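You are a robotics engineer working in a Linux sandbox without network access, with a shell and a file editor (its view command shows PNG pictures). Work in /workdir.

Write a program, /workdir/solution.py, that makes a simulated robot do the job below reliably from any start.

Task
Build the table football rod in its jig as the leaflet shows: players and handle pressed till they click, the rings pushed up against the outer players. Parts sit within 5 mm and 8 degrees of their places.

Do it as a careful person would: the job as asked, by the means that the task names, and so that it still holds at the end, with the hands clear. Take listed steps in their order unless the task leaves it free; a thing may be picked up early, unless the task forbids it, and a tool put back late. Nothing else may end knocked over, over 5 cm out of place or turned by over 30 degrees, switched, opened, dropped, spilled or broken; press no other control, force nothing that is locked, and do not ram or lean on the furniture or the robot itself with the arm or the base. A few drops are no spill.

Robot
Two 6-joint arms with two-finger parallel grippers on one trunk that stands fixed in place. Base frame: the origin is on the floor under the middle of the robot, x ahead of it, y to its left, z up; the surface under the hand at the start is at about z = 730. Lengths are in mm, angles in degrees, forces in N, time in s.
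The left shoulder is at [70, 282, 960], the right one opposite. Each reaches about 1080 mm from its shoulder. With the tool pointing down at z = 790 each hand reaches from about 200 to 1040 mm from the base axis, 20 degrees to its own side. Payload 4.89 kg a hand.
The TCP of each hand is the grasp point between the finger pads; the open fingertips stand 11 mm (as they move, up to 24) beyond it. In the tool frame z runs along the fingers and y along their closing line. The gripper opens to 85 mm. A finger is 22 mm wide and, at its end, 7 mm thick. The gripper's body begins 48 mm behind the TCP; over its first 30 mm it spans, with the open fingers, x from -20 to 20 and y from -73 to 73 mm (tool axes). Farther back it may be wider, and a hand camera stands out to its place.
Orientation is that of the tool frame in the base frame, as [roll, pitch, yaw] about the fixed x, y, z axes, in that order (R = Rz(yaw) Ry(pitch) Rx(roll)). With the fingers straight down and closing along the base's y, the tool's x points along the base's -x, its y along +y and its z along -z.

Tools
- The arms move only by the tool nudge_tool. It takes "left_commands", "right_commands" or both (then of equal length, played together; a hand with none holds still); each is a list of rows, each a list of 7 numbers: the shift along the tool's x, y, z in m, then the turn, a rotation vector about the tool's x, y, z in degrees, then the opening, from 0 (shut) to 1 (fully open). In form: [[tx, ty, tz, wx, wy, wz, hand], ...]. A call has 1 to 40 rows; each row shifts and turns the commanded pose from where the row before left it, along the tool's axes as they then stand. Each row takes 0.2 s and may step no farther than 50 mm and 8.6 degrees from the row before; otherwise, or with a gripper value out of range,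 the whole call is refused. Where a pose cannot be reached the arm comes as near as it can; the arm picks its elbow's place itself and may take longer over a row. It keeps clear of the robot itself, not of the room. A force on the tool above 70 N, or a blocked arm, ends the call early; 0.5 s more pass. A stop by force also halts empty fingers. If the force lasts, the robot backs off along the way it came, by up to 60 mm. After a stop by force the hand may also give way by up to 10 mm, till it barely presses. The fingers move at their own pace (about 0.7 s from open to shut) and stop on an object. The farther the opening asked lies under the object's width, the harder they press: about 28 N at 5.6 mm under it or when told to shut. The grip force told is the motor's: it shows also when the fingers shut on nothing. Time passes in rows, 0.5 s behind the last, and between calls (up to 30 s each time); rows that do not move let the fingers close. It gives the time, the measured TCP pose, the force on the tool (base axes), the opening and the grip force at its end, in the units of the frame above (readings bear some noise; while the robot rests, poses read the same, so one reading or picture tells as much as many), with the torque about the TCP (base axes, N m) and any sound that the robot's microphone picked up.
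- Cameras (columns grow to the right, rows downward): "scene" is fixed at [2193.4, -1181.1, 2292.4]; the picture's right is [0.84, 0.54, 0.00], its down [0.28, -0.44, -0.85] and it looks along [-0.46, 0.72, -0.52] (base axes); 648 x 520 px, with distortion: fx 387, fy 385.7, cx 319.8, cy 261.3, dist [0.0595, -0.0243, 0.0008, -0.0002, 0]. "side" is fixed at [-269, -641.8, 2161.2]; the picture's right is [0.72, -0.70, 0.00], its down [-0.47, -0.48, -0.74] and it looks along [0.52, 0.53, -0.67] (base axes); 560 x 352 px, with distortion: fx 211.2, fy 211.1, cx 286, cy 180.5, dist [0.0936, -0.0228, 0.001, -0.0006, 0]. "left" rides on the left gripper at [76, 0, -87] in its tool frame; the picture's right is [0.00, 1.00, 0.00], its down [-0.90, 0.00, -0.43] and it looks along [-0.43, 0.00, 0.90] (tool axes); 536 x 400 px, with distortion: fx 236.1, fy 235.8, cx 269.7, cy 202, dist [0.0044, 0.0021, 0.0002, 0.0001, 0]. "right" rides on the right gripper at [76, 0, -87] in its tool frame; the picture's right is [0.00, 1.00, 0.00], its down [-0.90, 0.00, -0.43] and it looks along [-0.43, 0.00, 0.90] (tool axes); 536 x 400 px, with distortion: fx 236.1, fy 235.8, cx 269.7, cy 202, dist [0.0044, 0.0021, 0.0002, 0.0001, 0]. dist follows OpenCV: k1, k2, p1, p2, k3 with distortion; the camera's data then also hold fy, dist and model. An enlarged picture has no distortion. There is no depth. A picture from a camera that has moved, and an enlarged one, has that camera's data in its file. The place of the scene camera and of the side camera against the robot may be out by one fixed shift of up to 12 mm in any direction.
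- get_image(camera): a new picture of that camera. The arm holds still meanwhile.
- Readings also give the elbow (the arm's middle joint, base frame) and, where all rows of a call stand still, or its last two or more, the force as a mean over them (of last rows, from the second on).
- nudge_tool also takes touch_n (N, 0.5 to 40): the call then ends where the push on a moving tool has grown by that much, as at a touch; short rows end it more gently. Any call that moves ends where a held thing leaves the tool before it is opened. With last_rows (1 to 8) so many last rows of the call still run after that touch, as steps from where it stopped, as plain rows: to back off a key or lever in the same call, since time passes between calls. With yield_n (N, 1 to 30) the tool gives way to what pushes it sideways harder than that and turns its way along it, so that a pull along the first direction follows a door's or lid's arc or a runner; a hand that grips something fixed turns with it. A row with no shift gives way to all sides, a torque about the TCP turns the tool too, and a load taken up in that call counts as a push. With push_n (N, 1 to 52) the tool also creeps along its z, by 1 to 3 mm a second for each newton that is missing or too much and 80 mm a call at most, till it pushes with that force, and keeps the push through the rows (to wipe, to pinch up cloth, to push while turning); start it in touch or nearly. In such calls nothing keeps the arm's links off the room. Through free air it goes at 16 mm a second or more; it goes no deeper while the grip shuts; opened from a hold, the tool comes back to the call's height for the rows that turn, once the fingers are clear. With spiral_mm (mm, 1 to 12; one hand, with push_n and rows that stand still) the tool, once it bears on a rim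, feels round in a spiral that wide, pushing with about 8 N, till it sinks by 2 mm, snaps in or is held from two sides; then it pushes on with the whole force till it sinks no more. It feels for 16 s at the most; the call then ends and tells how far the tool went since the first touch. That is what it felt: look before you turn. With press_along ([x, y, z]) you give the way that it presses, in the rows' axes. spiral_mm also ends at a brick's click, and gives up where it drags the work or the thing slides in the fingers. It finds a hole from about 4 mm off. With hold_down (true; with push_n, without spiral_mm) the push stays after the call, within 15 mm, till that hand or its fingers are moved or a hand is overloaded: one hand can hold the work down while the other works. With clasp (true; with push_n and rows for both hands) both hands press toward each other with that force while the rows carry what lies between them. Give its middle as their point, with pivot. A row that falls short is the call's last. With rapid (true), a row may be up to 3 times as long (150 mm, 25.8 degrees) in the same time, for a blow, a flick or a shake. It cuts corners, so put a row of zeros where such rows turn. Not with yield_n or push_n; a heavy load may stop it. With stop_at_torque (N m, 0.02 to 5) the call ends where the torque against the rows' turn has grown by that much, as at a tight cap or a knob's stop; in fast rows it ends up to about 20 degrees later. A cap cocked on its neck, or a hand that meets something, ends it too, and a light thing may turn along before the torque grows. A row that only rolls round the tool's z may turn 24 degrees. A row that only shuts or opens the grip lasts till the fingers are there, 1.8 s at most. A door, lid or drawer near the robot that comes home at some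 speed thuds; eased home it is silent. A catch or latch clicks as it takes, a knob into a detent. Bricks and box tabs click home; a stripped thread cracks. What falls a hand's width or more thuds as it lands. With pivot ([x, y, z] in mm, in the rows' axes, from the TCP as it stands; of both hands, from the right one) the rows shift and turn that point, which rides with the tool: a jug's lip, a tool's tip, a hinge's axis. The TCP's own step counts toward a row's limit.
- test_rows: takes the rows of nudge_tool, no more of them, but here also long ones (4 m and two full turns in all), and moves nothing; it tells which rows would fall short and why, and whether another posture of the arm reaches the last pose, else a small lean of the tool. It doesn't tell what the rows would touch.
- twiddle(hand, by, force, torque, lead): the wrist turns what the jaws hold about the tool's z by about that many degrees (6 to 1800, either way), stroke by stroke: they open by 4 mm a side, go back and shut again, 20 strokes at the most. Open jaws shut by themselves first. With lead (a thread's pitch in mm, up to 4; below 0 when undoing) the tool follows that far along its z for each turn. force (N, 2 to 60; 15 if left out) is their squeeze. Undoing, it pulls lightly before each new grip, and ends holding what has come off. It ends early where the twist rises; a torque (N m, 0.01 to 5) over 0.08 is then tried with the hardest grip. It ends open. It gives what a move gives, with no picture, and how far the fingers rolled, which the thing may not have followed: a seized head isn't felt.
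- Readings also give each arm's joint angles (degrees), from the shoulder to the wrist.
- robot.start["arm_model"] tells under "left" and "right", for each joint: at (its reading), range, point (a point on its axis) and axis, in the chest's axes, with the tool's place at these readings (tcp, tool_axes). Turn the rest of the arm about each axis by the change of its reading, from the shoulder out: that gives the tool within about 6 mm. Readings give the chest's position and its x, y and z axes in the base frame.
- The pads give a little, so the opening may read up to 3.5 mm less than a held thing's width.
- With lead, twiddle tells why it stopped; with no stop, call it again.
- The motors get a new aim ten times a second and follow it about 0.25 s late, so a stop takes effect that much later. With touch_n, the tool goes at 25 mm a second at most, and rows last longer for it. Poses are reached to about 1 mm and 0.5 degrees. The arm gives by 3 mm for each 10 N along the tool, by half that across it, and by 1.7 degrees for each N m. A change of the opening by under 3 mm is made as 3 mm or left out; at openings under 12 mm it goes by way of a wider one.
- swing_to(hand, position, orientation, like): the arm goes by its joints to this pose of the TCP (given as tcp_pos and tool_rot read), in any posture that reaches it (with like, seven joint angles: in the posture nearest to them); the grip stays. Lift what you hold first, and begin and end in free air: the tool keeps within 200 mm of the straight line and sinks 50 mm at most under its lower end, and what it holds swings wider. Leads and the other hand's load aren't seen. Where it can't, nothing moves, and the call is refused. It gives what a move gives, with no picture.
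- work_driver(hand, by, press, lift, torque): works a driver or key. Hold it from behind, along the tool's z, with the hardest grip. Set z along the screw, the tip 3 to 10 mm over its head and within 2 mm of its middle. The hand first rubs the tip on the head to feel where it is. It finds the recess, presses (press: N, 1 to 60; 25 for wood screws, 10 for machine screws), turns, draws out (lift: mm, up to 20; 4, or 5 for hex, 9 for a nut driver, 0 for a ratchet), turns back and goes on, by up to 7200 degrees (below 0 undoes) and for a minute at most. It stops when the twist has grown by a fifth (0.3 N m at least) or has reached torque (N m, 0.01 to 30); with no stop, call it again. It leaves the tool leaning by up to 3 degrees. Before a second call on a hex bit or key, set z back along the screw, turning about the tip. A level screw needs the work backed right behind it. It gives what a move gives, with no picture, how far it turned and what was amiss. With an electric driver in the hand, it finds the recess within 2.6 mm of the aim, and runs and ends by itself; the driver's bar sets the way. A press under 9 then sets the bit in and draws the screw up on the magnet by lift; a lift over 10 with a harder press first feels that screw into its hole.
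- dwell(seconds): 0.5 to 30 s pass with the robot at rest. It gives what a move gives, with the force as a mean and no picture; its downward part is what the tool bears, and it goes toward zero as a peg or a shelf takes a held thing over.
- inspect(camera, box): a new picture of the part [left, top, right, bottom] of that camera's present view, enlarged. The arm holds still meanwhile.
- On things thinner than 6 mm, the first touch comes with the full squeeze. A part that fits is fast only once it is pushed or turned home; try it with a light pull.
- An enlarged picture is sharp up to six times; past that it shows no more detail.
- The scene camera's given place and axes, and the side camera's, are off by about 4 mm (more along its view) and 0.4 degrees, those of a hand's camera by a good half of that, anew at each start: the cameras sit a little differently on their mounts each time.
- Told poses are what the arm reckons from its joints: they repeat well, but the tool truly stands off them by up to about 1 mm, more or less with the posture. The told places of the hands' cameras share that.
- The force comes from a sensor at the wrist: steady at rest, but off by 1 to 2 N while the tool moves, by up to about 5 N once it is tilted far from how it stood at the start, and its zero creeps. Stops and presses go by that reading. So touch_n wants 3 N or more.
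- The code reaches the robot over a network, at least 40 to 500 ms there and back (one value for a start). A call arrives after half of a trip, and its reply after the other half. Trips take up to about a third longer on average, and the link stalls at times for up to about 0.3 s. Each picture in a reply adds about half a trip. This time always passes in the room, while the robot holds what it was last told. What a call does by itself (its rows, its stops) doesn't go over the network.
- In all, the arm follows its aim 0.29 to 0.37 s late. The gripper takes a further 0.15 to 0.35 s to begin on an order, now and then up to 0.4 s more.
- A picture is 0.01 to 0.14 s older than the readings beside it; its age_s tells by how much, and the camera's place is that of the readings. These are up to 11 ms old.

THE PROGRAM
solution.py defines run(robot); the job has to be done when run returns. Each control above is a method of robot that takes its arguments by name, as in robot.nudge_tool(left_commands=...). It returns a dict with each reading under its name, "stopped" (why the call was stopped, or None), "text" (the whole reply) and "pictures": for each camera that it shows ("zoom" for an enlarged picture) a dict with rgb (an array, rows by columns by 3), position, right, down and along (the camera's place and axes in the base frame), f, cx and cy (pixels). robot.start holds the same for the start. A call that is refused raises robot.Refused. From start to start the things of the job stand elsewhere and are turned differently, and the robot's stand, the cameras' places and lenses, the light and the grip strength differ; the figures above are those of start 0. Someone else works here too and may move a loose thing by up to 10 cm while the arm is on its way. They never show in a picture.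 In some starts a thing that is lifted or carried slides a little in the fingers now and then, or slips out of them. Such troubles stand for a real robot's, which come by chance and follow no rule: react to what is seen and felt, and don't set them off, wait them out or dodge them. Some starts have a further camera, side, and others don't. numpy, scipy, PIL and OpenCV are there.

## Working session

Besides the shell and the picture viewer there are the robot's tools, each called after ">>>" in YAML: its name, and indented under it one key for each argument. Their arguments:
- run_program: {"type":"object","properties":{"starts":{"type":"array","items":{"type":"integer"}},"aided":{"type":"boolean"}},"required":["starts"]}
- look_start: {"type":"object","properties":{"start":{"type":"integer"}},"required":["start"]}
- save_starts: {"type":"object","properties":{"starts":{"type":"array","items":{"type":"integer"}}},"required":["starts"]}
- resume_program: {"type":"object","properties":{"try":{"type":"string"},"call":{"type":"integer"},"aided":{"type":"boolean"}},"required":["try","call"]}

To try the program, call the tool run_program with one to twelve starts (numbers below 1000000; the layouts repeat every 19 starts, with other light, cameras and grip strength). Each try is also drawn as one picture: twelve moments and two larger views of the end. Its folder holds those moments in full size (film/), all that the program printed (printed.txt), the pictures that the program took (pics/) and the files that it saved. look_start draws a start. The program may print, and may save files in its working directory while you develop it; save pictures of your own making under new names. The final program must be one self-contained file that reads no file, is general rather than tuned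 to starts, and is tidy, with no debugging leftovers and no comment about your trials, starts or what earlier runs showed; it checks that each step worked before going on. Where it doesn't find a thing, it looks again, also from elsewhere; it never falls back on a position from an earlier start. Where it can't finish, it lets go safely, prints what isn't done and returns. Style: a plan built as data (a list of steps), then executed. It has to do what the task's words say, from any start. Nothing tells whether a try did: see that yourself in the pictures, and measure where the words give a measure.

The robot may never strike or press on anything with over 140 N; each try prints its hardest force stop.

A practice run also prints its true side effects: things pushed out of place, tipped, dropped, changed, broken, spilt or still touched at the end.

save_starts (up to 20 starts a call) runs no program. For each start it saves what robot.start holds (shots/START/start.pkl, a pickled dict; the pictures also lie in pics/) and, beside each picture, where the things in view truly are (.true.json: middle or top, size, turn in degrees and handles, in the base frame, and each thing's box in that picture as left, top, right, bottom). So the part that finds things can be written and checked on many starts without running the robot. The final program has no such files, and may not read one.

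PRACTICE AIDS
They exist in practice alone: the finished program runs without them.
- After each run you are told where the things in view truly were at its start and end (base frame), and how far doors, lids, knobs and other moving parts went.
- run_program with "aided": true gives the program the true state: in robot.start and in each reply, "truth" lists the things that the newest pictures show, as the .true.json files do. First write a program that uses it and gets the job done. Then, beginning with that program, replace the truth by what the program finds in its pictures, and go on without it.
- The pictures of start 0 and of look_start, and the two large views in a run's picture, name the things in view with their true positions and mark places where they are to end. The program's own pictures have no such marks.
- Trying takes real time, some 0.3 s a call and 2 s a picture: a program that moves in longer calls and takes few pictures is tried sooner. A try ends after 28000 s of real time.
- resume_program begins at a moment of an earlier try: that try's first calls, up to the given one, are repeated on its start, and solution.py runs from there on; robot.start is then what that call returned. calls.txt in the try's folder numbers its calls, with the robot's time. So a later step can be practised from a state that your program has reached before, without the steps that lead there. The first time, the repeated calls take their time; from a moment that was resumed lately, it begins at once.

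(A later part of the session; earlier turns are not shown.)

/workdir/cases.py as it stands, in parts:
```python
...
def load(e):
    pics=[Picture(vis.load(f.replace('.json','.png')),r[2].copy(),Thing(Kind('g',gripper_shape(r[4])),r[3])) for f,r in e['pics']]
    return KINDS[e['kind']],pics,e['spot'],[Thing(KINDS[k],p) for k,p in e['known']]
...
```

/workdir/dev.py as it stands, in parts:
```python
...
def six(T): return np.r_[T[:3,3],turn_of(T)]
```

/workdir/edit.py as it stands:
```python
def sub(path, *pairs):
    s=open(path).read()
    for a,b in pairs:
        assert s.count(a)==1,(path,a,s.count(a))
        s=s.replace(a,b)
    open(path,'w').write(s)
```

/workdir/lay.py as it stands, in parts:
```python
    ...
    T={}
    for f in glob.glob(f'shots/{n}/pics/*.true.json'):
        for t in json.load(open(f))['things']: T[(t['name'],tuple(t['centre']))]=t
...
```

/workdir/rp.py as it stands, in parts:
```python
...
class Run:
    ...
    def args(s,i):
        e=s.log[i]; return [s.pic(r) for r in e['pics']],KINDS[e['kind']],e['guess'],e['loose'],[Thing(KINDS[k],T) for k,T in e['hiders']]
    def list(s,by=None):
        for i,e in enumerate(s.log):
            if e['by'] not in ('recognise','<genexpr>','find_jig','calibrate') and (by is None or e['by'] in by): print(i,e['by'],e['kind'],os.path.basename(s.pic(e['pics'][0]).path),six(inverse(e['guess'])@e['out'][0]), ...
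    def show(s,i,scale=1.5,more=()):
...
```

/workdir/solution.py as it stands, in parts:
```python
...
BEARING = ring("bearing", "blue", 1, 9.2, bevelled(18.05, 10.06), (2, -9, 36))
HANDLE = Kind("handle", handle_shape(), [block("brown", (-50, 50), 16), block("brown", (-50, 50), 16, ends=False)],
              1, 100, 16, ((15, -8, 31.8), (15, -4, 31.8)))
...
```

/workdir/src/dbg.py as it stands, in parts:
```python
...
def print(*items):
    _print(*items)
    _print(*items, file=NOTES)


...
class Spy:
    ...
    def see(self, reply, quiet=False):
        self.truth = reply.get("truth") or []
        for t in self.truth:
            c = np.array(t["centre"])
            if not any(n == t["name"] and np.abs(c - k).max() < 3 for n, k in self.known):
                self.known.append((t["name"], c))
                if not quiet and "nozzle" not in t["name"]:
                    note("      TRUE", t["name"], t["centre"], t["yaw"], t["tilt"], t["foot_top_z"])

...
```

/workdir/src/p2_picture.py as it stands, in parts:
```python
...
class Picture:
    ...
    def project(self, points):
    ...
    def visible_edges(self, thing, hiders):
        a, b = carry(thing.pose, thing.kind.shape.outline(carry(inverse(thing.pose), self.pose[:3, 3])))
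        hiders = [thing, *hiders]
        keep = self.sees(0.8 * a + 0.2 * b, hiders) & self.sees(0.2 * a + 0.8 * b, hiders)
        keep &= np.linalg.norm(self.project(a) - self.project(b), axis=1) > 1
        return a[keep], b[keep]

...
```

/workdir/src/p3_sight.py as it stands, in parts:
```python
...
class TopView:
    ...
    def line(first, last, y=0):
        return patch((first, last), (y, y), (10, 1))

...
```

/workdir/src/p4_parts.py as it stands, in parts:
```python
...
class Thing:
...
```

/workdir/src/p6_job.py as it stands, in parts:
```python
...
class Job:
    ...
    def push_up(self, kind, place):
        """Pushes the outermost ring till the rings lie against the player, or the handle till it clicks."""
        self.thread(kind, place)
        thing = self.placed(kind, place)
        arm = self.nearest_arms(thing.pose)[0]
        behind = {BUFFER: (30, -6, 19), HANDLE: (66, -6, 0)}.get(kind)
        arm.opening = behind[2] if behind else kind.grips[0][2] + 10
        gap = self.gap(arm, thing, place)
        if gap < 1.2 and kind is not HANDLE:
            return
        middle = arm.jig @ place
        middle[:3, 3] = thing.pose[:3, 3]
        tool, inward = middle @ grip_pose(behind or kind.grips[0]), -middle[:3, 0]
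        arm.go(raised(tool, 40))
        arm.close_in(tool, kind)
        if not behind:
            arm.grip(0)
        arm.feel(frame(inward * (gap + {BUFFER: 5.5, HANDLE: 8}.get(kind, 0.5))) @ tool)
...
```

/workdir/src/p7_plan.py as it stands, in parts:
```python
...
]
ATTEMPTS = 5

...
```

```bash
cd /workdir && grep -A14 'STEP push the left rings' runs/051_start314/notes.txt | cut -c1-200; grep -A16 'STEP thread the left buffer' runs/051_start314/notes.txt | cut -c1-200; echo; awk '/STEP lay the left back/{n++} n>=1' runs/051_start313/notes.txt | head -90 | cut -c1-190; for r in runs/051*; do echo $r $(grep -c '^enter' $r/notes.txt) $(grep -c '^seat' $r/notes.txt); done
```

```text
STEP push the left rings up
gap buffer (0.7 -0.0 0.1 | -0.1 0.0 0.3) 0.98 0.76
The rod is built.
STEP thread the left buffer
look buffer (-0.7 4.3 3.3 | 0.0 0.0 -0.8) 1.08
look buffer (0.0 0.0 -0.7 | 0.0 0.0 0.0) 1.07
grasp left (720.8 -124.3 766.8 | -126.9 127.6 -0.1) 32.00 hold (-0.0 0.0 15.6 | 0.0 180.0 0.0) 0.00
      TRUE buffer [624.0, 200.0, 775.0] -4.00 90 [758.0, 792.0]
load buffer (-0.1 1.1 0.3 | -0.0 -0.1 -0.1) 0.84 wide (-0.3 1.1 0.7 | 0.0 -0.2 -0.1) 0.83
rod (-1.0 0.2 -0.0 | -0.0 -0.0 -0.0) 0.92
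enter 0 0 (12.4 0.4 0.2 | 0.1 -0.0 -0.3) [0.0 0.6 -0.6]
      TRUE buffer [625.0, 177.0, 774.0] -3.00 90 [757.0, 791.0]
load buffer (0.1 1.1 0.3 | -0.0 -0.0 -0.0) 0.86 wide (0.1 1.1 0.5 | -0.0 -0.0 -0.1) 0.85
slide (-0.2 0.0 -0.7 | 0.0 -0.0 -0.2) [0.1 0.3 0.2]
      TRUE buffer [626.0, 143.0, 774.0] 180.00 90 [757.0, 791.0]
gap buffer (-0.7 0.4 0.1 | -0.1 0.0 0.3) 0.97 0.83
AT call 268 cpu 66.72 MB 268
STEP thread the right spacer
look spacer (1.4 -2.3 -1.4 | 0.0 0.0 0.3) 0.86
look spacer (-0.3 0.2 -0.9 | 0.0 0.0 -0.0) 0.83

STEP lay the left back shell
look back shell (1.0 0.8 -0.0 | 0.0 0.0 0.8) 1.01
look back shell (0.1 -0.1 -0.0 | 0.0 0.0 0.0) 0.95
grasp right (515.9 285.1 756.1 | 179.3 -13.2 -0.0) 27.90 hold (-15.0 0.0 26.6 | 0.0 180.0 0.0) 0.00
      CALL 57 181.70 stopped in row 23 (right hand): the held thing left the tool; the commanded pose is now the measured 
Trouble in 'lay the left back shell': the back shell slipped out of the fingers
STEP lay the left back shell
      TRUE player back shell [441.0, 288.0, 739.0] 91.00 180 [730.0, 748.0]
   looks back shell (441.2 286.0 741.4 | 1.9 -2.2 -3.0) 0.78
examine back shell (461.9 212.5 749.5 | 0.0 0.0 16.8) -> (441.3 288.3 748.9 | 175.8 1.3 1.4) 0.86
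   looks back shell (441.4 286.1 741.3 | -1.3 -9.4 0.1) 0.84
examine back shell (441.3 288.3 749.5 | -0.0 -0.0 -179.2) -> (441.4 288.4 748.0 | 176.7 1.7 -0.4) 0.84
      TRUTH ([441.0, 288.0, 739.0], 91.0, 180, [730.0, 748.0]) ([331.0, -233.0, 739.0], 35.0, 0, [730.0, 748.0]) ([356.0, -410.0, 739.0], 11.0, 0, [730.0, 748.0])
      TRUTH ([441.0, 288.0, 739.0], 91.0, 180, [730.0, 748.0]) ([331.0, -233.0, 739.0], 35.0, 0, [730.0, 748.0]) ([356.0, -410.0, 739.0], 11.0, 0, [730.0, 748.0])
look back shell (-0.3 -0.2 0.1 | 0.0 -0.0 0.0) 0.86
look back shell (0.1 0.2 0.2 | 0.0 0.0 0.1) 0.90
grasp left (426.6 289.1 760.4 | 1.6 -179.6 5.2) 28.30 hold (-15.0 -0.0 -12.6 | 0.0 0.0 180.0) 80
      TRUE player back shell [401.0, 3.0, 960.0] 177.00 105 [896.0, 1025.0]
hand over (0.4 0.1 -0.3 | 0.0 0.4 -0.1) 0.78 hold (8.2 0.0 28.9 | 0.0 150.0 0.0)
grasp right (400.6 -13.9 946.2 | -80.0 -80.1 -61.8) 34.40 hold (8.2 0.0 28.9 | 0.0 150.0 0.0) 0
      TRUE player back shell [499.0, -480.0, 739.0] -90.00 0 [730.0, 748.0]
   looks back shell (498.0 -480.3 741.0 | -2.4 -5.2 0.3) 0.85
examine back shell (500.0 -479.8 749.5 | 0.0 0.0 -0.1) -> (499.1 -479.8 729.6 | -0.1 0.1 -0.3) 0.90
      TRUTH ([499.0, -480.0, 739.0], -90.0, 0, [730.0, 748.0]) ([331.0, -233.0, 739.0], 35.0, 0, [730.0, 748.0]) ([356.0, -410.0, 739.0], 11.0, 0, [730.0, 748.0])
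look back shell (-0.1 0.0 -0.0 | 0.0 0.0 0.1) 0.96
look back shell (0.2 -0.1 -0.0 | 0.0 0.0 0.1) 1.04
grasp right (483.6 -480.1 755.9 | -0.3 -179.8 -0.0) 27.90 hold (-15.0 0.0 26.6 | 0.0 180.0 0.0) 0.00
      TRUE player back shell [456.0, 199.0, 792.0] -90.00 4 [779.0, 806.0]
load back shell (0.0 0.4 -0.2 | 0.0 0.2 -0.0) 0.67 wide (-0.5 0.5 -2.8 | 0.1 3.6 0.1) 0.73
target (0.6 0.3 -0.1 | 0.0 -0.0 -0.0) 0.69
seat (-0.7 0.2 -4.4 | -0.3 -0.5 0.2) [0.0 -0.3 -1.1]
load back shell (-0.1 0.3 -2.3 | 0.1 3.7 0.0) 0.61 wide (-0.1 0.3 -2.3 | 0.1 3.7 0.0) 0.77
target (0.8 0.3 0.0 | -0.0 -0.0 -0.0) 0.69
seat (0.3 -0.1 -3.1 | 0.1 0.3 -0.2) [0.7 -0.1 -0.7]
load back shell (-0.2 -0.2 -0.2 | -0.0 0.2 0.0) 0.62 wide (-0.2 -0.1 -1.4 | 0.5 1.2 -0.0) 0.73
target (0.2 0.1 0.0 | 0.0 -0.0 -0.0) 0.74
seat (-0.5 0.4 -4.0 | -0.1 -0.4 -0.2) [-0.3 0.6 -0.5]
load back shell (-0.3 0.2 -2.4 | 0.2 3.8 0.1) 0.61 wide (-0.3 0.2 -2.4 | 0.2 3.8 0.1) 0.76
target (0.6 0.3 -0.0 | -0.0 -0.0 -0.0) 0.70
seat (-0.5 -0.3 -4.7 | 0.0 -0.3 0.2) [0.2 0.0 -0.4]
      TRUE player back shell [455.0, 199.0, 795.0] -90.00 1 [785.0, 805.0]
load back shell (-0.1 0.1 -0.3 | 0.0 0.3 -0.1) 0.63 wide (-0.0 0.2 -2.0 | 0.3 1.5 0.0) 0.73
target (0.3 0.3 -0.0 | 0.0 -0.0 -0.0) 0.78
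seat (0.1 0.0 -4.1 | 0.0 -0.2 -0.1) [1.0 -0.5 -1.2]
load back shell (-0.2 0.4 -2.3 | 0.2 3.7 0.1) 0.63 wide (-0.2 0.4 -2.3 | 0.2 3.7 0.1) 0.76
target (0.6 0.4 -0.0 | -0.0 -0.0 -0.0) 0.72
seat (-0.6 -0.2 -2.4 | -0.0 0.1 0.3) [0.6 -0.4 -1.5]
load back shell (0.4 0.1 -0.3 | 0.0 0.2 0.0) 0.62 wide (0.5 0.3 -1.7 | 0.8 1.1 -0.0) 0.73
target (0.4 0.3 0.1 | 0.0 -0.0 -0.0) 0.77
seat (-0.3 0.7 -4.2 | 0.0 -0.2 -0.2) [0.4 -0.1 0.5]
load back shell (0.2 0.3 -1.0 | 0.5 1.5 -0.0) 0.63 wide (0.2 0.3 -1.0 | 0.5 1.5 -0.0) 0.70
target (0.6 0.3 -0.0 | 0.0 -0.0 -0.0) 0.74
seat (-0.2 0.2 -2.7 | 0.2 -0.2 -0.0) [0.1 -0.7 -0.7]
load back shell (0.2 0.5 -0.1 | -0.0 0.0 -0.0) 0.64 wide (0.0 0.7 -1.7 | 0.6 1.5 0.1) 0.69
target (0.5 0.4 0.0 | 0.0 -0.0 -0.0) 0.73
seat (-0.0 0.3 -4.3 | -0.1 -0.4 0.4) [0.4 0.2 0.1]
load back shell (-0.5 0.3 -2.3 | 0.1 3.7 0.1) 0.63 wide (-0.5 0.3 -2.3 | 0.1 3.7 0.1) 0.80
target (0.7 0.4 -0.0 | 0.0 -0.0 -0.0) 0.73
seat (-0.5 -0.3 -5.6 | -0.0 0.2 -0.2) [0.9 0.4 -0.3]
Trouble in 'lay the left back shell': the back shell does not sink into its place
STEP lay the left back shell
   looks back shell (498.4 -479.6 738.9 | 0.7 -7.0 -0.1) 0.85
examine back shell (499.7 -479.3 749.5 | 0.0 0.0 -0.2) -> (499.1 -479.5 729.9 | -0.1 -0.0 -0.3) 0.85
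      TRUTH ([499.0, -480.0, 739.0], -90.0, 0, [730.0, 748.0]) ([331.0, -233.0, 739.0], 35.0, 0, [730.0, 748.0]) ([356.0, -410.0, 739.0], 11.0, 0, [730.0, 748.0])
look back shell (0.0 0.0 -0.0 | 0.0 0.0 0.1) 1.00
look back shell (-0.1 -0.0 -0.0 | 0.0 0.0 -0.2) 0.95
grasp right (483.5 -479.7 755.7 | 0.5 179.9 0.2) 27.90 hold (-15.0 0.0 26.6 | 0.0 180.0 0.0) 0.00
load back shell (-0.2 0.4 -0.3 | 0.0 0.1 -0.0) 0.83 wide (0.9 0.3 -0.1 | -0.3 -3.1 0.0) 0.74
target (0.6 0.4 -0.0 | 0.0 -0.0 -0.0) 0.69
seat (-0.1 0.6 0.3 | 0.0 -0.2 -0.2) [-0.2 0.6 -0.4]
      TRUE player back shell [456.0, 200.0, 770.0] -90.00 0 [761.0, 779.0]
confirm back shell (0.4 0.1 0.0 | -0.0 0.5 0.1) 0.95
AT call 216 cpu 84.53 MB 270
STEP lay the middle back shell
look back shell (0.9 0.2 -0.0 | 0.0 0.0 0.2) 1.04
look back shell (0.1 -0.1 0.0 | 0.0 0.0 0.0) 1.08
grasp right (339.5 -246.2 755.8 | -159.6 82.6 0.1) 27.90 hold (-15.0 0.0 26.6 | 0.0 180.0 0.0) 0.00
      TRUE player back shell [455.0, 10.0, 793.0] -90.00 1 [783.0, 802.0]
load back shell (-0.0 0.2 -0.1 | -0.0 0.0 -0.1) 0.85 wide (0.7 0.3 0.5 | 0.3 -2.6 0.0) 0.79
target (0.3 0.3 -0.2 | 0.0 -0.0 0.0) 0.65
seat (-0.6 0.1 -0.0 | 0.2 -0.2 0.2) [0.5 0.9 -0.5]
      TRUE player back shell [456.0, 10.0, 770.0] -90.00 0 [761.0, 779.0]
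confirm back shell (0.1 -0.1 0.2 | -0.0 0.2 -0.3) 1.02
AT call 236 cpu 86.45 MB 270
STEP lay the right back shell
look back shell (0.2 0.5 -0.0 | 0.0 0.0 0.2) 1.00
look back shell (0.2 0.1 0.0 | 0.0 0.0 0.0) 0.96
grasp right (359.4 -424.9 755.9 | 139.2 -113.7 -0.3) 27.90 hold (-15.0 0.0 26.6 | 0.0 180.0 0.0) 0.00
      TRUE player back shell [455.0, -180.0, 794.0] -90.00 0 [784.0, 803.0]
load back shell (0.3 0.3 -0.0 | 0.0 -0.2 -0.0) 0.83 wide (0.6 0.1 -0.3 | -0.6 -0.5 -0.0) 0.78
runs/051_start300 8 7
runs/051_start306 8 8
runs/051_start309 7 8
runs/051_start310 8 8
runs/051_start311 6 7
runs/051_start312 6 7
runs/051_start313 6 18
runs/051_start314 6 7
```

```bash
cd /workdir && export OMP_NUM_THREADS=1 && cat > t36.py <<'E'
from rp import *
r=Run('051_start313')
idx=[i for i,e in enumerate(r.log) if e['by']=='<genexpr>' and e['kind']=='back shell' and len(e['pics'])==2 and e['loose'][0]==6 and e['loose'][3]==7]
print(idx)
for i in idx[:11]:
    e=r.log[i]; pics=r.args(i)[0]; f=pics[1].path.replace('.png','.true.json')
    t=[ (x['centre'],x['yaw'],x['tilt'],x['foot_top_z']) for x in json.load(open(f)) if 'back' in x['name']] if os.path.exists(f) else None
    print(i,six(r.log[i-1]['out'][0]),round(r.log[i-1]['out'][1],2),six(e['out'][0]),round(e['out'][1],2),t and t[0])
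i=idx[2]
def sh(i,more):
    pics,kind,guess,loose,hid=r.args(i); p=pics[1]; scale=1.6
    im=cv2.resize((255*(p.rgb/255.)**.7).astype(np.uint8),None,fx=scale,fy=scale,interpolation=cv2.INTER_CUBIC)
    for j,col in zip((i,*more),((0,255,255),(255,255,0))):
        a,b=p.visible_edges(Thing(kind,r.log[j]['out'][0]),hid)
        for u,v in zip(p.project(a*.8+b*.2),p.project(a*.2+b*.8)):
            f=lambda q: tuple(int(round(c*16)) for c in ((q+.5)*scale-.5))
            cv2.line(im,f(u),f(v),col,1,cv2.LINE_AA,4)
    return im
cv2.imwrite('v/a.png',np.hstack([sh(idx[2],()),sh(idx[3],())])[...,::-1])
E
python3 t36.py
```

```text
[112, 115, 118, 121, 124, 127, 130, 133, 136, 139, 159, 165, 171, 174]Traceback (most recent call last):
  File "/workdir/t36.py", line 7, in <module>
    t=[ (x['centre'],x['yaw'],x['tilt'],x['foot_top_z']) for x in json.load(open(f)) if 'back' in x['name']] if os.path.exists(f) else None
                                                                                                  ~^^^^^^^^
TypeError: string indices must be integers, not 'str'
```

View /workdir/v/a.png

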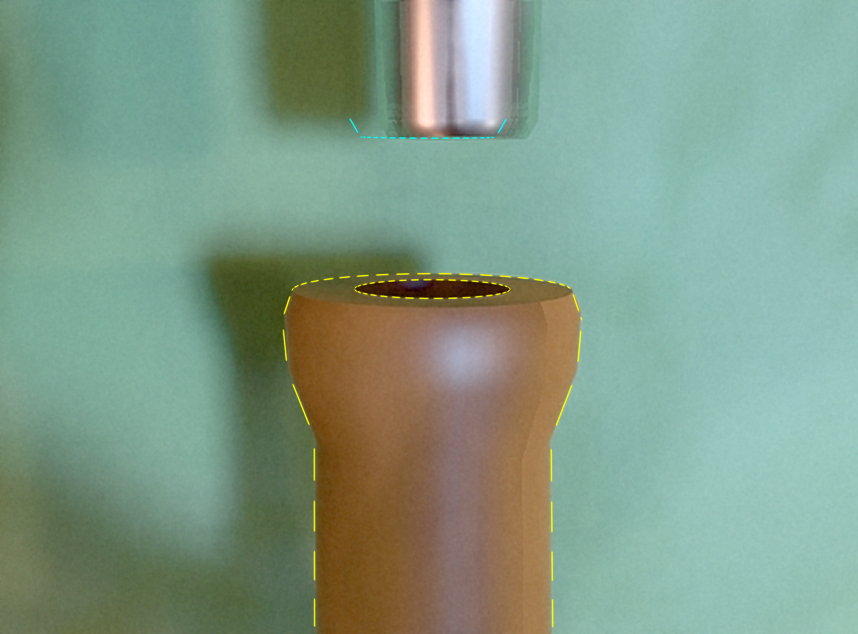

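```bash
cd /workdir && export OMP_NUM_THREADS=1 && ls runs/051_start313/pics/*true* | head -2; f=$(ls runs/051_start313/pics/*true* | sed -n 40p); head -c 600 $f; sed -i "s/for x in json.load(open(f)) if/for x in json.load(open(f))['things'] if/" t36.py; python3 t36.py
```

```text
[112, 115, 118, 121, 124, 127, 130, 133, 136, 139, 159, 165, 171, 174]ls: cannot access 'runs/051_start313/pics/*true*': No such file or directory
ls: cannot access 'runs/051_start313/pics/*true*': No such file or directory
Traceback (most recent call last):
  File "/workdir/t36.py", line 7, in <module>
    t=[ (x['centre'],x['yaw'],x['tilt'],x['foot_top_z']) for x in json.load(open(f))['things'] if 'back' in x['name']] if os.path.exists(f) else None
                                                                  ~~~~~~~~~~~~~~~~~~^^^^^^^^^^
KeyError: 'things'
```

```bash
cd /workdir && export OMP_NUM_THREADS=1 && sed -i "s/^    t=\[ .*/    t=None/" t36.py; python3 t36.py
```

```text
[112, 115, 118, 121, 124, 127, 130, 133, 136, 139, 159, 165, 171, 174]
112 [455.53 199.55 785.01  -0.2   -0.08  -0.22] 0.67 [455.07 199.62 782.39  -0.12   3.3   -0.13] 0.73 None
115 [454.6  199.57 784.67  -0.2    0.28   0.12] 0.61 [453.95 199.64 782.37  -0.11   3.89   0.2 ] 0.77 None
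118 [455.34 199.35 786.67  -0.19  -3.64   0.21] 0.62 [455.42 199.44 785.44   0.34  -2.61   0.19] 0.73 None
121 [455.33 199.58 784.54  -0.2    0.14  -0.25] 0.61 [454.6  199.67 782.16   0.03   3.86  -0.2 ] 0.76 None
124 [455.25 199.58 787.07  -0.19  -2.85   0.12] 0.63 [455.46 199.67 785.41   0.11  -1.55   0.22] 0.73 None
127 [456.26 199.97 784.46  -0.1    0.12   0.16] 0.63 [455.54 200.06 782.2    0.05   3.79   0.25] 0.76 None
130 [455.22 200.   787.74   0.    -3.31   0.23] 0.62 [455.42 200.13 786.3    0.84  -2.39   0.21] 0.73 None
133 [454.68 199.25 784.54   0.     0.4   -0.34] 0.63 [454.4  199.32 783.5    0.51   1.76  -0.33] 0.7 None
136 [455.09 199.28 785.38  -0.1   -1.19   0.09] 0.64 [454.98 199.49 783.75   0.51   0.34   0.22] 0.69 None
139 [455.02 199.32 784.37  -0.     0.39   0.09] 0.63 [454.19 199.43 782.11   0.12   4.01   0.2 ] 0.8 None
159 [455.7  199.35 784.01  -0.1    0.07   0.19] 0.83 [456.89 199.25 784.21  -0.39  -3.09   0.21] 0.74 None
```

View /workdir/v/a.png

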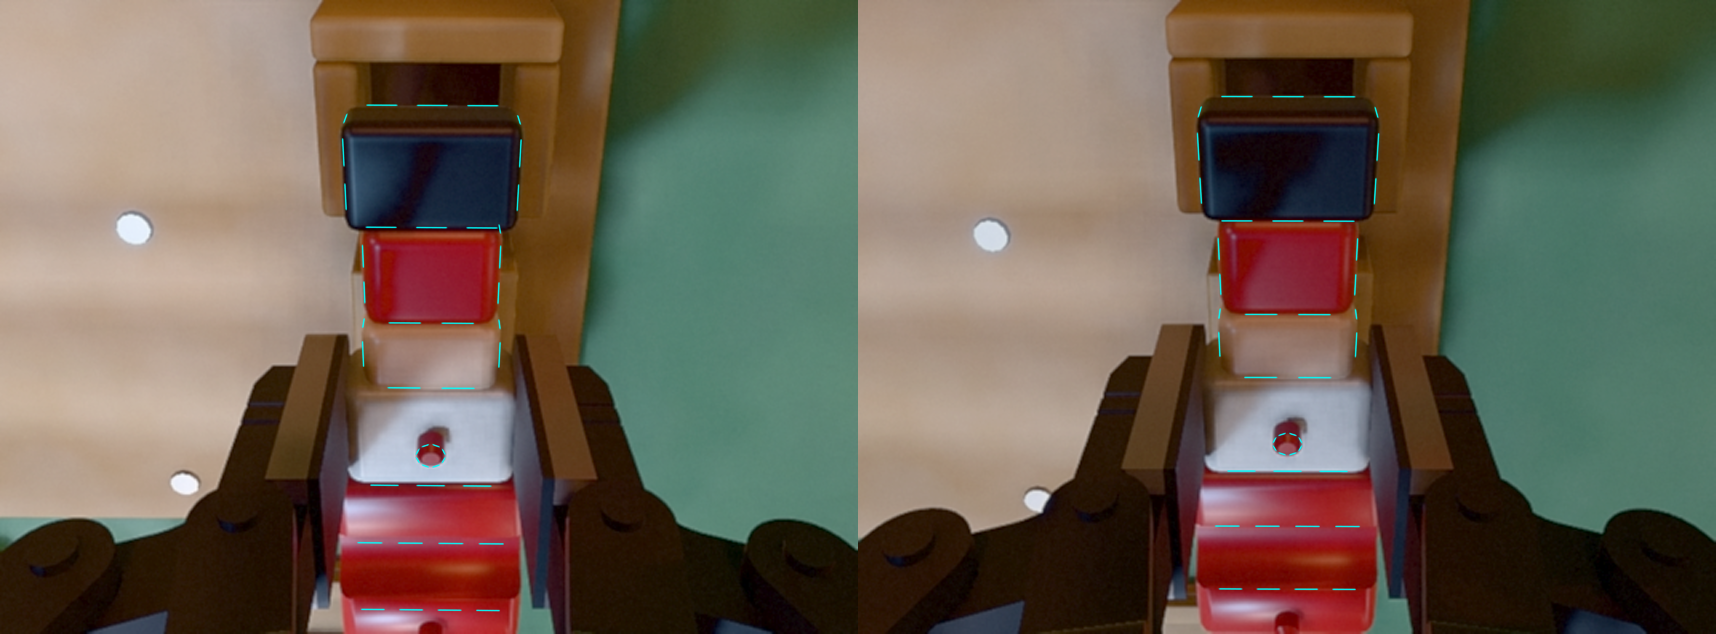

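```bash
cd /workdir && for r in runs/03[89]_* runs/05[01]_*; do [ -f $r/notes.txt ] && echo ${r#runs/} $(awk '/STEP push the right rings/{n=1} n' $r/notes.txt | grep -E '^(gap|pushed|Trouble)' | awk '{ if ($1=="gap") printf "%s %s) ", $2,$3; else if ($1=="pushed") printf "[PUSH %s] ",$2; else printf "TROUBLE " }'); done
```

```text
038_start100 bearing (2.9) [PUSH (2.1] bearing (0.6) buffer (3.8) [PUSH (9.2] buffer (0.6)
038_start101 bearing (0.4) buffer (2.3) [PUSH (7.3] buffer (-0.5)
038_start102 bearing (0.7) buffer (2.9) [PUSH (7.9] buffer (-1.1)
038_start103 bearing (0.1) buffer (2.5) [PUSH (7.8] buffer (0.1)
038_start104 bearing (0.8) buffer (3.3) [PUSH (8.5] buffer (-0.8)
038_start105 bearing (0.7) buffer (3.6) [PUSH (7.9] buffer (-0.9)
038_start106 bearing (0.8) buffer (2.1) [PUSH (7.8] buffer (-0.8)
038_start107 bearing (0.7) buffer (2.9) [PUSH (7.8] buffer (-0.6)
039_start108 bearing (1.3) [PUSH (1.1] bearing (0.6) buffer (4.2) [PUSH (8.9] buffer (-0.5)
039_start109
039_start110 bearing (-0.1) buffer (2.5) [PUSH (7.8] buffer (0.7)
039_start111 bearing (0.2) buffer (2.5) [PUSH (7.6] buffer (0.7)
039_start112 bearing (0.8) buffer (3.1) [PUSH (7.3] buffer (-0.3)
039_start113 bearing (0.2) buffer (3.4) [PUSH (8.2] buffer (-0.5)
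039_start114
039_start115
039_start116 bearing (0.1) buffer (1.7) [PUSH (6.9] buffer (-0.3)
039_start117 bearing (7.9) [PUSH (8.4] bearing (0.1) buffer (3.4) [PUSH (8.4] buffer (0.1)
039_start118
050_start300 bearing (0.6) buffer (3.0) [PUSH (8.5] buffer (-0.5)
050_start301 bearing (0.8) buffer (2.2) [PUSH (7.8] buffer (-1.4)
050_start302 bearing (0.7) buffer (3.5) [PUSH (8.4] buffer (0.9)
050_start303 bearing (0.8) buffer (2.9) [PUSH (8.4] buffer (-1.2)
050_start304 bearing (6.6) [PUSH (6.9] bearing (0.1) buffer (2.9) [PUSH (7.4] buffer (-0.8)
050_start305 bearing (0.5) buffer (5.2) [PUSH (10.5] buffer (0.3)
050_start306 bearing (2.2) [PUSH (2.3] bearing (0.4) buffer (3.6) [PUSH (8.5] buffer (-1.1)
050_start307 bearing (0.6) buffer (3.0) [PUSH (8.3] buffer (-0.4)
050_start308 bearing (0.3) buffer (7.7) [PUSH (11.5] buffer (-0.3)
050_start309 bearing (-0.2) buffer (2.0) [PUSH (6.9] buffer (-0.4)
051_start300 bearing (0.0) buffer (2.6) [PUSH (8.3] buffer (-1.3)
051_start306 bearing (2.4) [PUSH (2.2] bearing (0.3) buffer (2.5) [PUSH (7.1] buffer (-1.2)
051_start309 bearing (0.7) buffer (2.8) [PUSH (7.4] buffer (-0.4)
051_start310 bearing (0.4) buffer (1.6) [PUSH (6.3] buffer (-0.7)
051_start311 bearing (0.6) buffer (5.5) [PUSH (9.2] buffer (-0.4)
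051_start312 bearing (0.4) buffer (1.4) [PUSH (5.8] buffer (-0.6)
051_start313 bearing (0.3) buffer (3.6) [PUSH (8.5] buffer (-0.4)
051_start314 bearing (1.7) [PUSH (2.2] bearing (-0.3) buffer (0.7)
```

```bash
cd /workdir && python3 - <<'E'
from edit import sub
sub('src/p6_job.py',('''        if gap < 1.2 and kind is not HANDLE:
''','''        if kind is BEARING and gap < 1.2:    # the handle has pushed it home already
'''))
sub('src/p7_plan.py',('ATTEMPTS = 5','ATTEMPTS = 7'))
E
bash final.sh; cp solution.py bak/final_$(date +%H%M).py; free -m
```

```text
1548 lines; notes left: 0
UNUSED in module {'CORNER', 'grips', 'direct', 'CELL', 'vital', 'SIZE', 'cost', 'flat_looks', 'length'}
               total        used        free      shared  buff/cache   available
Mem:            3987         370        3504          13         351        3616
Swap:              0           0           0
```

>>> run_program:
  starts: [400,401,402,403,404,405,406,407,408,409]

```text
start 400: the program ran to its end; ended at 696 s after 404 calls; force stops 0; side effects: none; picture: runs/052_start400/film.png
truly, at the start (base frame, mm): player back shell middle [395.0, 318.0, 739.0], turned -118.0 degrees; player back shell middle [344.0, -220.0, 739.0], turned -4.0 degrees; player back shell middle [558.0, -427.0, 739.0], turned 103.0 degrees; football rod middle [631.0, -80.0, 758.0], turned 0.0 degrees; spacer middle [572.0, 74.0, 749.0], turned 0.0 degrees; buffer middle [572.0, -74.0, 751.0], turned 91.0 degrees; spacer middle [572.0, 149.0, 749.0], turned 0.0 degrees; buffer middle [572.0, -139.0, 751.0], turned -90.0 degrees; bearing middle [572.0, 5.0, 753.0], turned 180.0 degrees; player front shell middle [325.0, 133.0, 737.0], turned 11.0 degrees; player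 front shell middle [307.0, -75.0, 737.0], turned -1.0 degrees; player front shell middle [323.0, -465.0, 737.0], turned 11.0 degrees; rod handle middle [572.0, -255.0, 750.0], turned -2.0 degrees; leaflet middle [770.0, -185.0, 863.0], turned -92.0 degrees; paper coaster middle [1075.0, 475.0, 1051.0], turned 180.0 degrees
truly, at the end (base frame, mm): player back shell middle [456.0, 149.0, 770.0], turned -90.0 degrees; player back shell middle [456.0, -39.0, 770.0], turned -90.0 degrees; player back shell middle [455.0, -230.0, 770.0], turned -90.0 degrees; football rod middle [475.0, -73.0, 775.0], turned 180.0 degrees; spacer middle [474.0, -253.0, 774.0], turned 0.0 degrees; buffer middle [475.0, 192.0, 774.0], turned 177.0 degrees; spacer middle [475.0, 172.0, 774.0], turned 1.0 degrees; buffer middle [474.0, -273.0, 774.0], turned 180.0 degrees; bearing middle [474.0, -297.0, 774.0], turned 180.0 degrees; player front shell middle [456.0, 149.0, 782.0], turned -90.0 degrees; player front shell middle [456.0, -39.0, 782.0], turned -90.0 degrees; player front shell middle [455.0, -230.0, 782.0], turned -90.0 degrees; rod handle middle [474.0, -373.0, 774.0], turned 0.0 degrees; wash nozzle middle [370.0, -890.0, 746.0], turned -90.0 degrees; wash nozzle middle [430.0, -890.0, 746.0], turned -90.0 degrees
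The rod is built.

start 401: the program ran to its end; ended at 761 s after 438 calls; force stops 0; side effects: none; picture: runs/052_start401/film.png
truly, at the start (base frame, mm): player back shell middle [625.0, 392.0, 739.0], turned -97.0 degrees; player back shell middle [368.0, -32.0, 739.0], turned -180.0 degrees; player back shell middle [522.0, -351.0, 739.0], turned 146.0 degrees; football rod middle [681.0, -30.0, 758.0], turned 0.0 degrees; spacer middle [622.0, 124.0, 749.0], turned 0.0 degrees; buffer middle [622.0, -24.0, 751.0], turned 91.0 degrees; spacer middle [622.0, 199.0, 749.0], turned 0.0 degrees; buffer middle [622.0, -89.0, 751.0], turned -90.0 degrees; bearing middle [622.0, 55.0, 753.0], turned 180.0 degrees; player front shell middle [383.0, 187.0, 737.0], turned 148.0 degrees; player front shell middle [425.0, 291.0, 737.0], turned 88.0 degrees; player front shell middle [576.0, -498.0, 737.0], turned 107.0 degrees; rod handle middle [622.0, -205.0, 750.0], turned -2.0 degrees; leaflet middle [879.0, 87.0, 863.0], turned -88.0 degrees
truly, at the end (base frame, mm): player back shell middle [506.0, 199.0, 770.0], turned -90.0 degrees; player back shell middle [507.0, 11.0, 770.0], turned -90.0 degrees; player back shell middle [507.0, -180.0, 770.0], turned -90.0 degrees; football rod middle [526.0, -23.0, 775.0], turned -180.0 degrees; spacer middle [526.0, -203.0, 774.0], turned 178.0 degrees; buffer middle [525.0, 242.0, 774.0], turned 177.0 degrees; spacer middle [525.0, 222.0, 774.0], turned 0.0 degrees; buffer middle [526.0, -223.0, 774.0], turned 180.0 degrees; bearing middle [526.0, -247.0, 774.0], turned -180.0 degrees; player front shell middle [507.0, 11.0, 782.0], turned -90.0 degrees; player front shell middle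 [506.0, 199.0, 782.0], turned -90.0 degrees; player front shell middle [507.0, -180.0, 782.0], turned -90.0 degrees; rod handle middle [526.0, -323.0, 774.0], turned 0.0 degrees; wash nozzle middle [420.0, -840.0, 746.0], turned -90.0 degrees; wash nozzle middle [480.0, -840.0, 746.0], turned -90.0 degrees; wash nozzle middle [540.0, -840.0, 746.0], turned -90.0 degrees
Trouble in 'lay the left back shell': the back shell slipped out of the fingers
The rod is built.

start 402: the program ran to its end; ended at 708 s after 379 calls; force stops 0; side effects: none; picture: runs/052_start402/film.png
truly, at the start (base frame, mm): player back shell middle [709.0, 383.0, 739.0], turned 150.0 degrees; player back shell middle [477.0, -302.0, 739.0], turned -173.0 degrees; player back shell middle [446.0, -98.0, 739.0], turned -174.0 degrees; football rod middle [731.0, -30.0, 758.0], turned 0.0 degrees; spacer middle [672.0, 124.0, 749.0], turned 0.0 degrees; buffer middle [672.0, -24.0, 751.0], turned 91.0 degrees; spacer middle [672.0, 199.0, 749.0], turned 0.0 degrees; buffer middle [672.0, -89.0, 751.0], turned -90.0 degrees; bearing middle [672.0, 55.0, 753.0], turned 180.0 degrees; player front shell middle [425.0, 69.0, 737.0], turned 19.0 degrees; player front shell middle [444.0, 337.0, 737.0], turned 147.0 degrees; player front shell middle [543.0, -477.0, 737.0], turned -62.0 degrees; rod handle middle [672.0, -205.0, 750.0], turned -2.0 degrees; leaflet middle [916.0, -131.0, 863.0], turned -97.0 degrees
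truly, at the end (base frame, mm): player back shell middle [555.0, 200.0, 770.0], turned -90.0 degrees; player back shell middle [557.0, -180.0, 770.0], turned -90.0 degrees; player back shell middle [556.0, 11.0, 770.0], turned -90.0 degrees; football rod middle [575.0, -23.0, 775.0], turned -180.0 degrees; spacer middle [576.0, -203.0, 774.0], turned 0.0 degrees; buffer middle [574.0, 243.0, 774.0], turned 175.0 degrees; spacer middle [574.0, 223.0, 774.0], turned 0.0 degrees; buffer middle [576.0, -223.0, 774.0], turned 180.0 degrees; bearing middle [576.0, -247.0, 774.0], turned -180.0 degrees; player front shell middle [556.0, 11.0, 782.0], turned -90.0 degrees; player front shell middle [555.0, 200.0, 782.0], turned -90.0 degrees; player front shell middle [557.0, -180.0, 782.0], turned -90.0 degrees; rod handle middle [577.0, -323.0, 774.0], turned 0.0 degrees; wash nozzle middle [470.0, -840.0, 746.0], turned -90.0 degrees; wash nozzle middle [530.0, -840.0, 746.0], turned -90.0 degrees; wash nozzle middle [590.0, -840.0, 746.0], turned -90.0 degrees
The rod is built.

start 403: the program ran to its end; ended at 603 s after 400 calls; force stops 0; side effects: none; picture: runs/052_start403/film.png
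truly, at the start (base frame, mm): player back shell middle [506.0, 353.0, 739.0], turned -69.0 degrees; player back shell middle [465.0, -185.0, 739.0], turned 160.0 degrees; player back shell middle [544.0, -400.0, 739.0], turned -169.0 degrees; football rod middle [781.0, -80.0, 758.0], turned 0.0 degrees; spacer middle [722.0, 74.0, 749.0], turned 0.0 degrees; buffer middle [722.0, -74.0, 751.0], turned 91.0 degrees; spacer middle [722.0, 149.0, 749.0], turned 0.0 degrees; buffer middle [722.0, -139.0, 751.0], turned -90.0 degrees; bearing middle [722.0, 5.0, 753.0], turned 180.0 degrees; player front shell middle [462.0, 145.0, 737.0], turned 150.0 degrees; player front shell middle [478.0, -32.0, 737.0], turned -171.0 degrees; player front shell middle [584.0, -560.0, 737.0], turned -125.0 degrees; rod handle middle [722.0, -255.0, 750.0], turned -2.0 degrees
truly, at the end (base frame, mm): player back shell middle [607.0, 149.0, 770.0], turned -90.0 degrees; player back shell middle [606.0, -39.0, 770.0], turned -90.0 degrees; player back shell middle [606.0, -230.0, 770.0], turned -90.0 degrees; football rod middle [625.0, -74.0, 775.0], turned 180.0 degrees; spacer middle [625.0, -253.0, 774.0], turned 0.0 degrees; buffer middle [626.0, 192.0, 774.0], turned 170.0 degrees; spacer middle [626.0, 172.0, 774.0], turned 0.0 degrees; buffer middle [624.0, -274.0, 774.0], turned -1.0 degrees; bearing middle [624.0, -298.0, 774.0], turned 0.0 degrees; player front shell middle [607.0, 149.0, 782.0], turned -90.0 degrees; player front shell middle [606.0, -39.0, 782.0], turned -90.0 degrees; player front shell middle [606.0, -230.0, 782.0], turned -90.0 degrees; rod handle middle [624.0, -374.0, 774.0], turned 2.0 degrees
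Trouble in 'lay the middle front shell': the front shell slipped out of the fingers
The rod is built.

start 404: the program ran to its end; ended at 639 s after 398 calls; force stops 0; side effects: none; picture: runs/052_start404/film.png
truly, at the start (base frame, mm): player back shell middle [522.0, 232.0, 739.0], turned 36.0 degrees; player back shell middle [465.0, -347.0, 739.0], turned 140.0 degrees; player back shell middle [674.0, -445.0, 739.0], turned -119.0 degrees; football rod middle [781.0, -130.0, 758.0], turned 0.0 degrees; spacer middle [721.0, 24.0, 749.0], turned 0.0 degrees; buffer middle [722.0, -124.0, 751.0], turned 91.0 degrees; spacer middle [722.0, 99.0, 749.0], turned 0.0 degrees; buffer middle [722.0, -189.0, 751.0], turned -90.0 degrees; bearing middle [722.0, -45.0, 753.0], turned 180.0 degrees; player front shell middle [663.0, 246.0, 737.0], turned -24.0 degrees; player front shell middle [461.0, 65.0, 737.0], turned 16.0 degrees; player front shell middle [589.0, -583.0, 737.0], turned -75.0 degrees; rod handle middle [722.0, -305.0, 750.0], turned -2.0 degrees
truly, at the end (base frame, mm): player back shell middle [606.0, 99.0, 770.0], turned -90.0 degrees; player back shell middle [606.0, -90.0, 770.0], turned -90.0 degrees; player back shell middle [607.0, -280.0, 770.0], turned -90.0 degrees; football rod middle [625.0, -124.0, 775.0], turned -180.0 degrees; spacer middle [626.0, -303.0, 774.0], turned -180.0 degrees; buffer middle [625.0, 142.0, 774.0], turned 0.0 degrees; spacer middle [625.0, 122.0, 774.0], turned 0.0 degrees; buffer middle [626.0, -324.0, 774.0], turned -180.0 degrees; bearing middle [626.0, -348.0, 774.0], turned -180.0 degrees; player front shell middle [606.0, 99.0, 782.0], turned -90.0 degrees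; player front shell middle [606.0, -90.0, 782.0], turned -90.0 degrees; player front shell middle [607.0, -280.0, 782.0], turned -90.0 degrees; rod handle middle [626.0, -424.0, 774.0], turned 1.0 degrees
The rod is built.

start 405: the program ran to its end; ended at 634 s after 434 calls; force stops 0; side effects: none; picture: runs/052_start405/film.png
truly, at the start (base frame, mm): player back shell middle [302.0, 150.0, 739.0], turned 177.0 degrees; player back shell middle [415.0, -384.0, 739.0], turned 107.0 degrees; player back shell middle [273.0, -308.0, 739.0], turned -136.0 degrees; football rod middle [581.0, -130.0, 758.0], turned 0.0 degrees; spacer middle [521.0, 24.0, 749.0], turned 0.0 degrees; buffer middle [522.0, -124.0, 751.0], turned 91.0 degrees; spacer middle [522.0, 99.0, 749.0], turned 0.0 degrees; buffer middle [522.0, -189.0, 751.0], turned -90.0 degrees; bearing middle [522.0, -45.0, 753.0], turned 180.0 degrees; player front shell middle [407.0, 254.0, 737.0], turned -60.0 degrees; player front shell middle [478.0, 166.0, 737.0], turned -98.0 degrees; player front shell middle [299.0, -511.0, 737.0], turned -131.0 degrees; rod handle middle [522.0, -305.0, 750.0], turned -2.0 degrees; leaflet middle [784.0, -111.0, 863.0], turned -93.0 degrees
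truly, at the end (base frame, mm): player back shell middle [407.0, 99.0, 770.0], turned -90.0 degrees; player back shell middle [406.0, -280.0, 770.0], turned -90.0 degrees; player back shell middle [406.0, -89.0, 770.0], turned -90.0 degrees; football rod middle [426.0, -123.0, 775.0], turned -180.0 degrees; spacer middle [426.0, -303.0, 774.0], turned 180.0 degrees; buffer middle [426.0, 143.0, 774.0], turned 0.0 degrees; spacer middle [425.0, 123.0, 774.0], turned 0.0 degrees; buffer middle [426.0, -323.0, 774.0], turned 178.0 degrees; bearing middle [426.0, -347.0, 774.0], turned 0.0 degrees; player front shell middle [407.0, 99.0, 782.0], turned -90.0 degrees; player front shell middle [406.0, -89.0, 782.0], turned -90.0 degrees; player front shell middle [406.0, -280.0, 782.0], turned -90.0 degrees; rod handle middle [426.0, -423.0, 774.0], turned 180.0 degrees
The rod is built.

start 406: the program ran to its end; ended at 748 s after 419 calls; force stops 0; side effects: none; picture: runs/052_start406/film.png
truly, at the start (base frame, mm): player back shell middle [435.0, 389.0, 739.0], turned -49.0 degrees; player back shell middle [328.0, -178.0, 739.0], turned -159.0 degrees; player back shell middle [392.0, -468.0, 739.0], turned 38.0 degrees; football rod middle [631.0, -30.0, 758.0], turned 0.0 degrees; spacer middle [572.0, 124.0, 749.0], turned 0.0 degrees; buffer middle [572.0, -24.0, 751.0], turned 91.0 degrees; spacer middle [572.0, 199.0, 749.0], turned 0.0 degrees; buffer middle [572.0, -89.0, 751.0], turned -90.0 degrees; bearing middle [572.0, 55.0, 753.0], turned 180.0 degrees; player front shell middle [560.0, 398.0, 737.0], turned 31.0 degrees; player front shell middle [342.0, 113.0, 737.0], turned 2.0 degrees; player front shell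 middle [435.0, -306.0, 737.0], turned 103.0 degrees; rod handle middle [572.0, -205.0, 750.0], turned -2.0 degrees; leaflet middle [804.0, 67.0, 863.0], turned -80.0 degrees
truly, at the end (base frame, mm): player back shell middle [456.0, 199.0, 770.0], turned -90.0 degrees; player back shell middle [457.0, 11.0, 770.0], turned -90.0 degrees; player back shell middle [457.0, -180.0, 770.0], turned -90.0 degrees; football rod middle [475.0, -23.0, 775.0], turned -180.0 degrees; spacer middle [476.0, -203.0, 774.0], turned 0.0 degrees; buffer middle [475.0, 243.0, 774.0], turned 0.0 degrees; spacer middle [475.0, 223.0, 774.0], turned 0.0 degrees; buffer middle [475.0, -223.0, 774.0], turned -180.0 degrees; bearing middle [476.0, -247.0, 774.0], turned -180.0 degrees; player front shell middle [456.0, 199.0, 782.0], turned -90.0 degrees; player front shell middle [457.0, 11.0, 782.0], turned -90.0 degrees; player front shell middle [457.0, -180.0, 782.0], turned -90.0 degrees; rod handle middle [476.0, -323.0, 774.0], turned 1.0 degrees; wash nozzle middle [430.0, -840.0, 746.0], turned -90.0 degrees; wash nozzle middle [370.0, -840.0, 746.0], turned -90.0 degrees; wash nozzle middle [490.0, -840.0, 746.0], turned -90.0 degrees
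The rod is built.

start 407: the program ran to its end; ended at 623 s after 399 calls; force stops 0; side effects: none; picture: runs/052_start407/film.png
truly, at the start (base frame, mm): player back shell middle [483.0, 183.0, 739.0], turned -98.0 degrees; player back shell middle [397.0, -210.0, 739.0], turned 136.0 degrees; player back shell middle [537.0, -585.0, 739.0], turned -70.0 degrees; football rod middle [731.0, -130.0, 758.0], turned 0.0 degrees; spacer middle [671.0, 24.0, 749.0], turned 0.0 degrees; buffer middle [672.0, -124.0, 751.0], turned 91.0 degrees; spacer middle [672.0, 99.0, 749.0], turned 0.0 degrees; buffer middle [672.0, -189.0, 751.0], turned -90.0 degrees; bearing middle [672.0, -45.0, 753.0], turned 180.0 degrees; player front shell middle [572.0, 289.0, 737.0], turned 39.0 degrees; player front shell middle [426.0, 62.0, 737.0], turned -1.0 degrees; player front shell middle [495.0, -439.0, 737.0], turned 130.0 degrees; rod handle middle [672.0, -305.0, 750.0], turned -2.0 degrees; leaflet middle [909.0, -130.0, 863.0], turned -82.0 degrees
truly, at the end (base frame, mm): player back shell middle [556.0, 99.0, 770.0], turned -90.0 degrees; player back shell middle [556.0, -89.0, 770.0], turned -90.0 degrees; player back shell middle [557.0, -280.0, 770.0], turned -90.0 degrees; football rod middle [575.0, -123.0, 775.0], turned -180.0 degrees; spacer middle [576.0, -303.0, 774.0], turned 1.0 degrees; buffer middle [574.0, 142.0, 774.0], turned -178.0 degrees; spacer middle [574.0, 122.0, 774.0], turned 1.0 degrees; buffer middle [576.0, -323.0, 774.0], turned -180.0 degrees; bearing middle [576.0, -347.0, 774.0], turned -180.0 degrees; player front shell middle [556.0, 99.0, 782.0], turned -90.0 degrees; player front shell middle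 [556.0, -89.0, 782.0], turned -90.0 degrees; player front shell middle [557.0, -280.0, 782.0], turned -90.0 degrees; rod handle middle [577.0, -423.0, 774.0], turned 0.0 degrees
The rod is built.

start 408: the program ran to its end; ended at 644 s after 417 calls; force stops 0; side effects: none; picture: runs/052_start408/film.png
truly, at the start (base frame, mm): player back shell middle [500.0, 288.0, 739.0], turned 82.0 degrees; player back shell middle [331.0, -233.0, 739.0], turned 35.0 degrees; player back shell middle [356.0, -410.0, 739.0], turned 11.0 degrees; football rod middle [631.0, -30.0, 758.0], turned 0.0 degrees; spacer middle [572.0, 124.0, 749.0], turned 0.0 degrees; buffer middle [572.0, -24.0, 751.0], turned 91.0 degrees; spacer middle [572.0, 199.0, 749.0], turned 0.0 degrees; buffer middle [572.0, -89.0, 751.0], turned -90.0 degrees; bearing middle [572.0, 55.0, 753.0], turned 180.0 degrees; player front shell middle [408.0, 400.0, 737.0], turned 55.0 degrees; player front shell middle [329.0, 200.0, 737.0], turned 157.0 degrees; player front shell middle [473.0, -349.0, 737.0], turned 67.0 degrees; rod handle middle [572.0, -205.0, 750.0], turned -2.0 degrees; leaflet middle [808.0, -73.0, 863.0], turned -92.0 degrees
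truly, at the end (base frame, mm): player back shell middle [455.0, 199.0, 770.0], turned -90.0 degrees; player back shell middle [456.0, 11.0, 770.0], turned -90.0 degrees; player back shell middle [457.0, -180.0, 770.0], turned -90.0 degrees; football rod middle [475.0, -23.0, 775.0], turned -180.0 degrees; spacer middle [476.0, -203.0, 774.0], turned -180.0 degrees; buffer middle [474.0, 242.0, 774.0], turned 3.0 degrees; spacer middle [474.0, 222.0, 774.0], turned 0.0 degrees; buffer middle [476.0, -223.0, 774.0], turned -180.0 degrees; bearing middle [476.0, -247.0, 774.0], turned -180.0 degrees; player front shell middle [455.0, 199.0, 782.0], turned -90.0 degrees; player front shell middle [456.0, 11.0, 782.0], turned -90.0 degrees; player front shell middle [457.0, -180.0, 782.0], turned -90.0 degrees; rod handle middle [477.0, -323.0, 774.0], turned 1.0 degrees; wash nozzle middle [370.0, -840.0, 746.0], turned -90.0 degrees; wash nozzle middle [430.0, -840.0, 746.0], turned -90.0 degrees; wash nozzle middle [490.0, -840.0, 746.0], turned -90.0 degrees
The rod is built.

start 409: the program ran to its end; ended at 821 s after 418 calls; force stops 0; side effects: none; picture: runs/052_start409/film.png
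truly, at the start (base frame, mm): player back shell middle [697.0, 238.0, 739.0], turned 169.0 degrees; player back shell middle [611.0, -439.0, 739.0], turned -32.0 degrees; player back shell middle [482.0, -343.0, 739.0], turned 155.0 degrees; football rod middle [781.0, -130.0, 758.0], turned 0.0 degrees; spacer middle [721.0, 24.0, 749.0], turned 0.0 degrees; buffer middle [722.0, -124.0, 751.0], turned 91.0 degrees; spacer middle [722.0, 99.0, 749.0], turned 0.0 degrees; buffer middle [722.0, -189.0, 751.0], turned -90.0 degrees; bearing middle [722.0, -45.0, 753.0], turned 180.0 degrees; player front shell middle [527.0, 222.0, 737.0], turned 119.0 degrees; player front shell middle [484.0, -101.0, 737.0], turned -12.0 degrees; player front shell middle [560.0, -639.0, 737.0], turned 80.0 degrees; rod handle middle [722.0, -305.0, 750.0], turned -2.0 degrees
truly, at the end (base frame, mm): player back shell middle [607.0, 99.0, 770.0], turned -90.0 degrees; player back shell middle [605.0, -280.0, 770.0], turned -90.0 degrees; player back shell middle [606.0, -89.0, 770.0], turned -90.0 degrees; football rod middle [625.0, -123.0, 775.0], turned 180.0 degrees; spacer middle [624.0, -303.0, 774.0], turned 0.0 degrees; buffer middle [626.0, 142.0, 774.0], turned 1.0 degrees; spacer middle [626.0, 122.0, 774.0], turned 1.0 degrees; buffer middle [624.0, -323.0, 774.0], turned 0.0 degrees; bearing middle [624.0, -347.0, 774.0], turned 179.0 degrees; player front shell middle [607.0, 99.0, 782.0], turned -90.0 degrees; player front shell middle [606.0, -89.0, 782.0], turned -90.0 degrees; player front shell middle [605.0, -280.0, 782.0], turned -90.0 degrees; rod handle middle [623.0, -423.0, 774.0], turned 179.0 degrees
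The rod is built.
```

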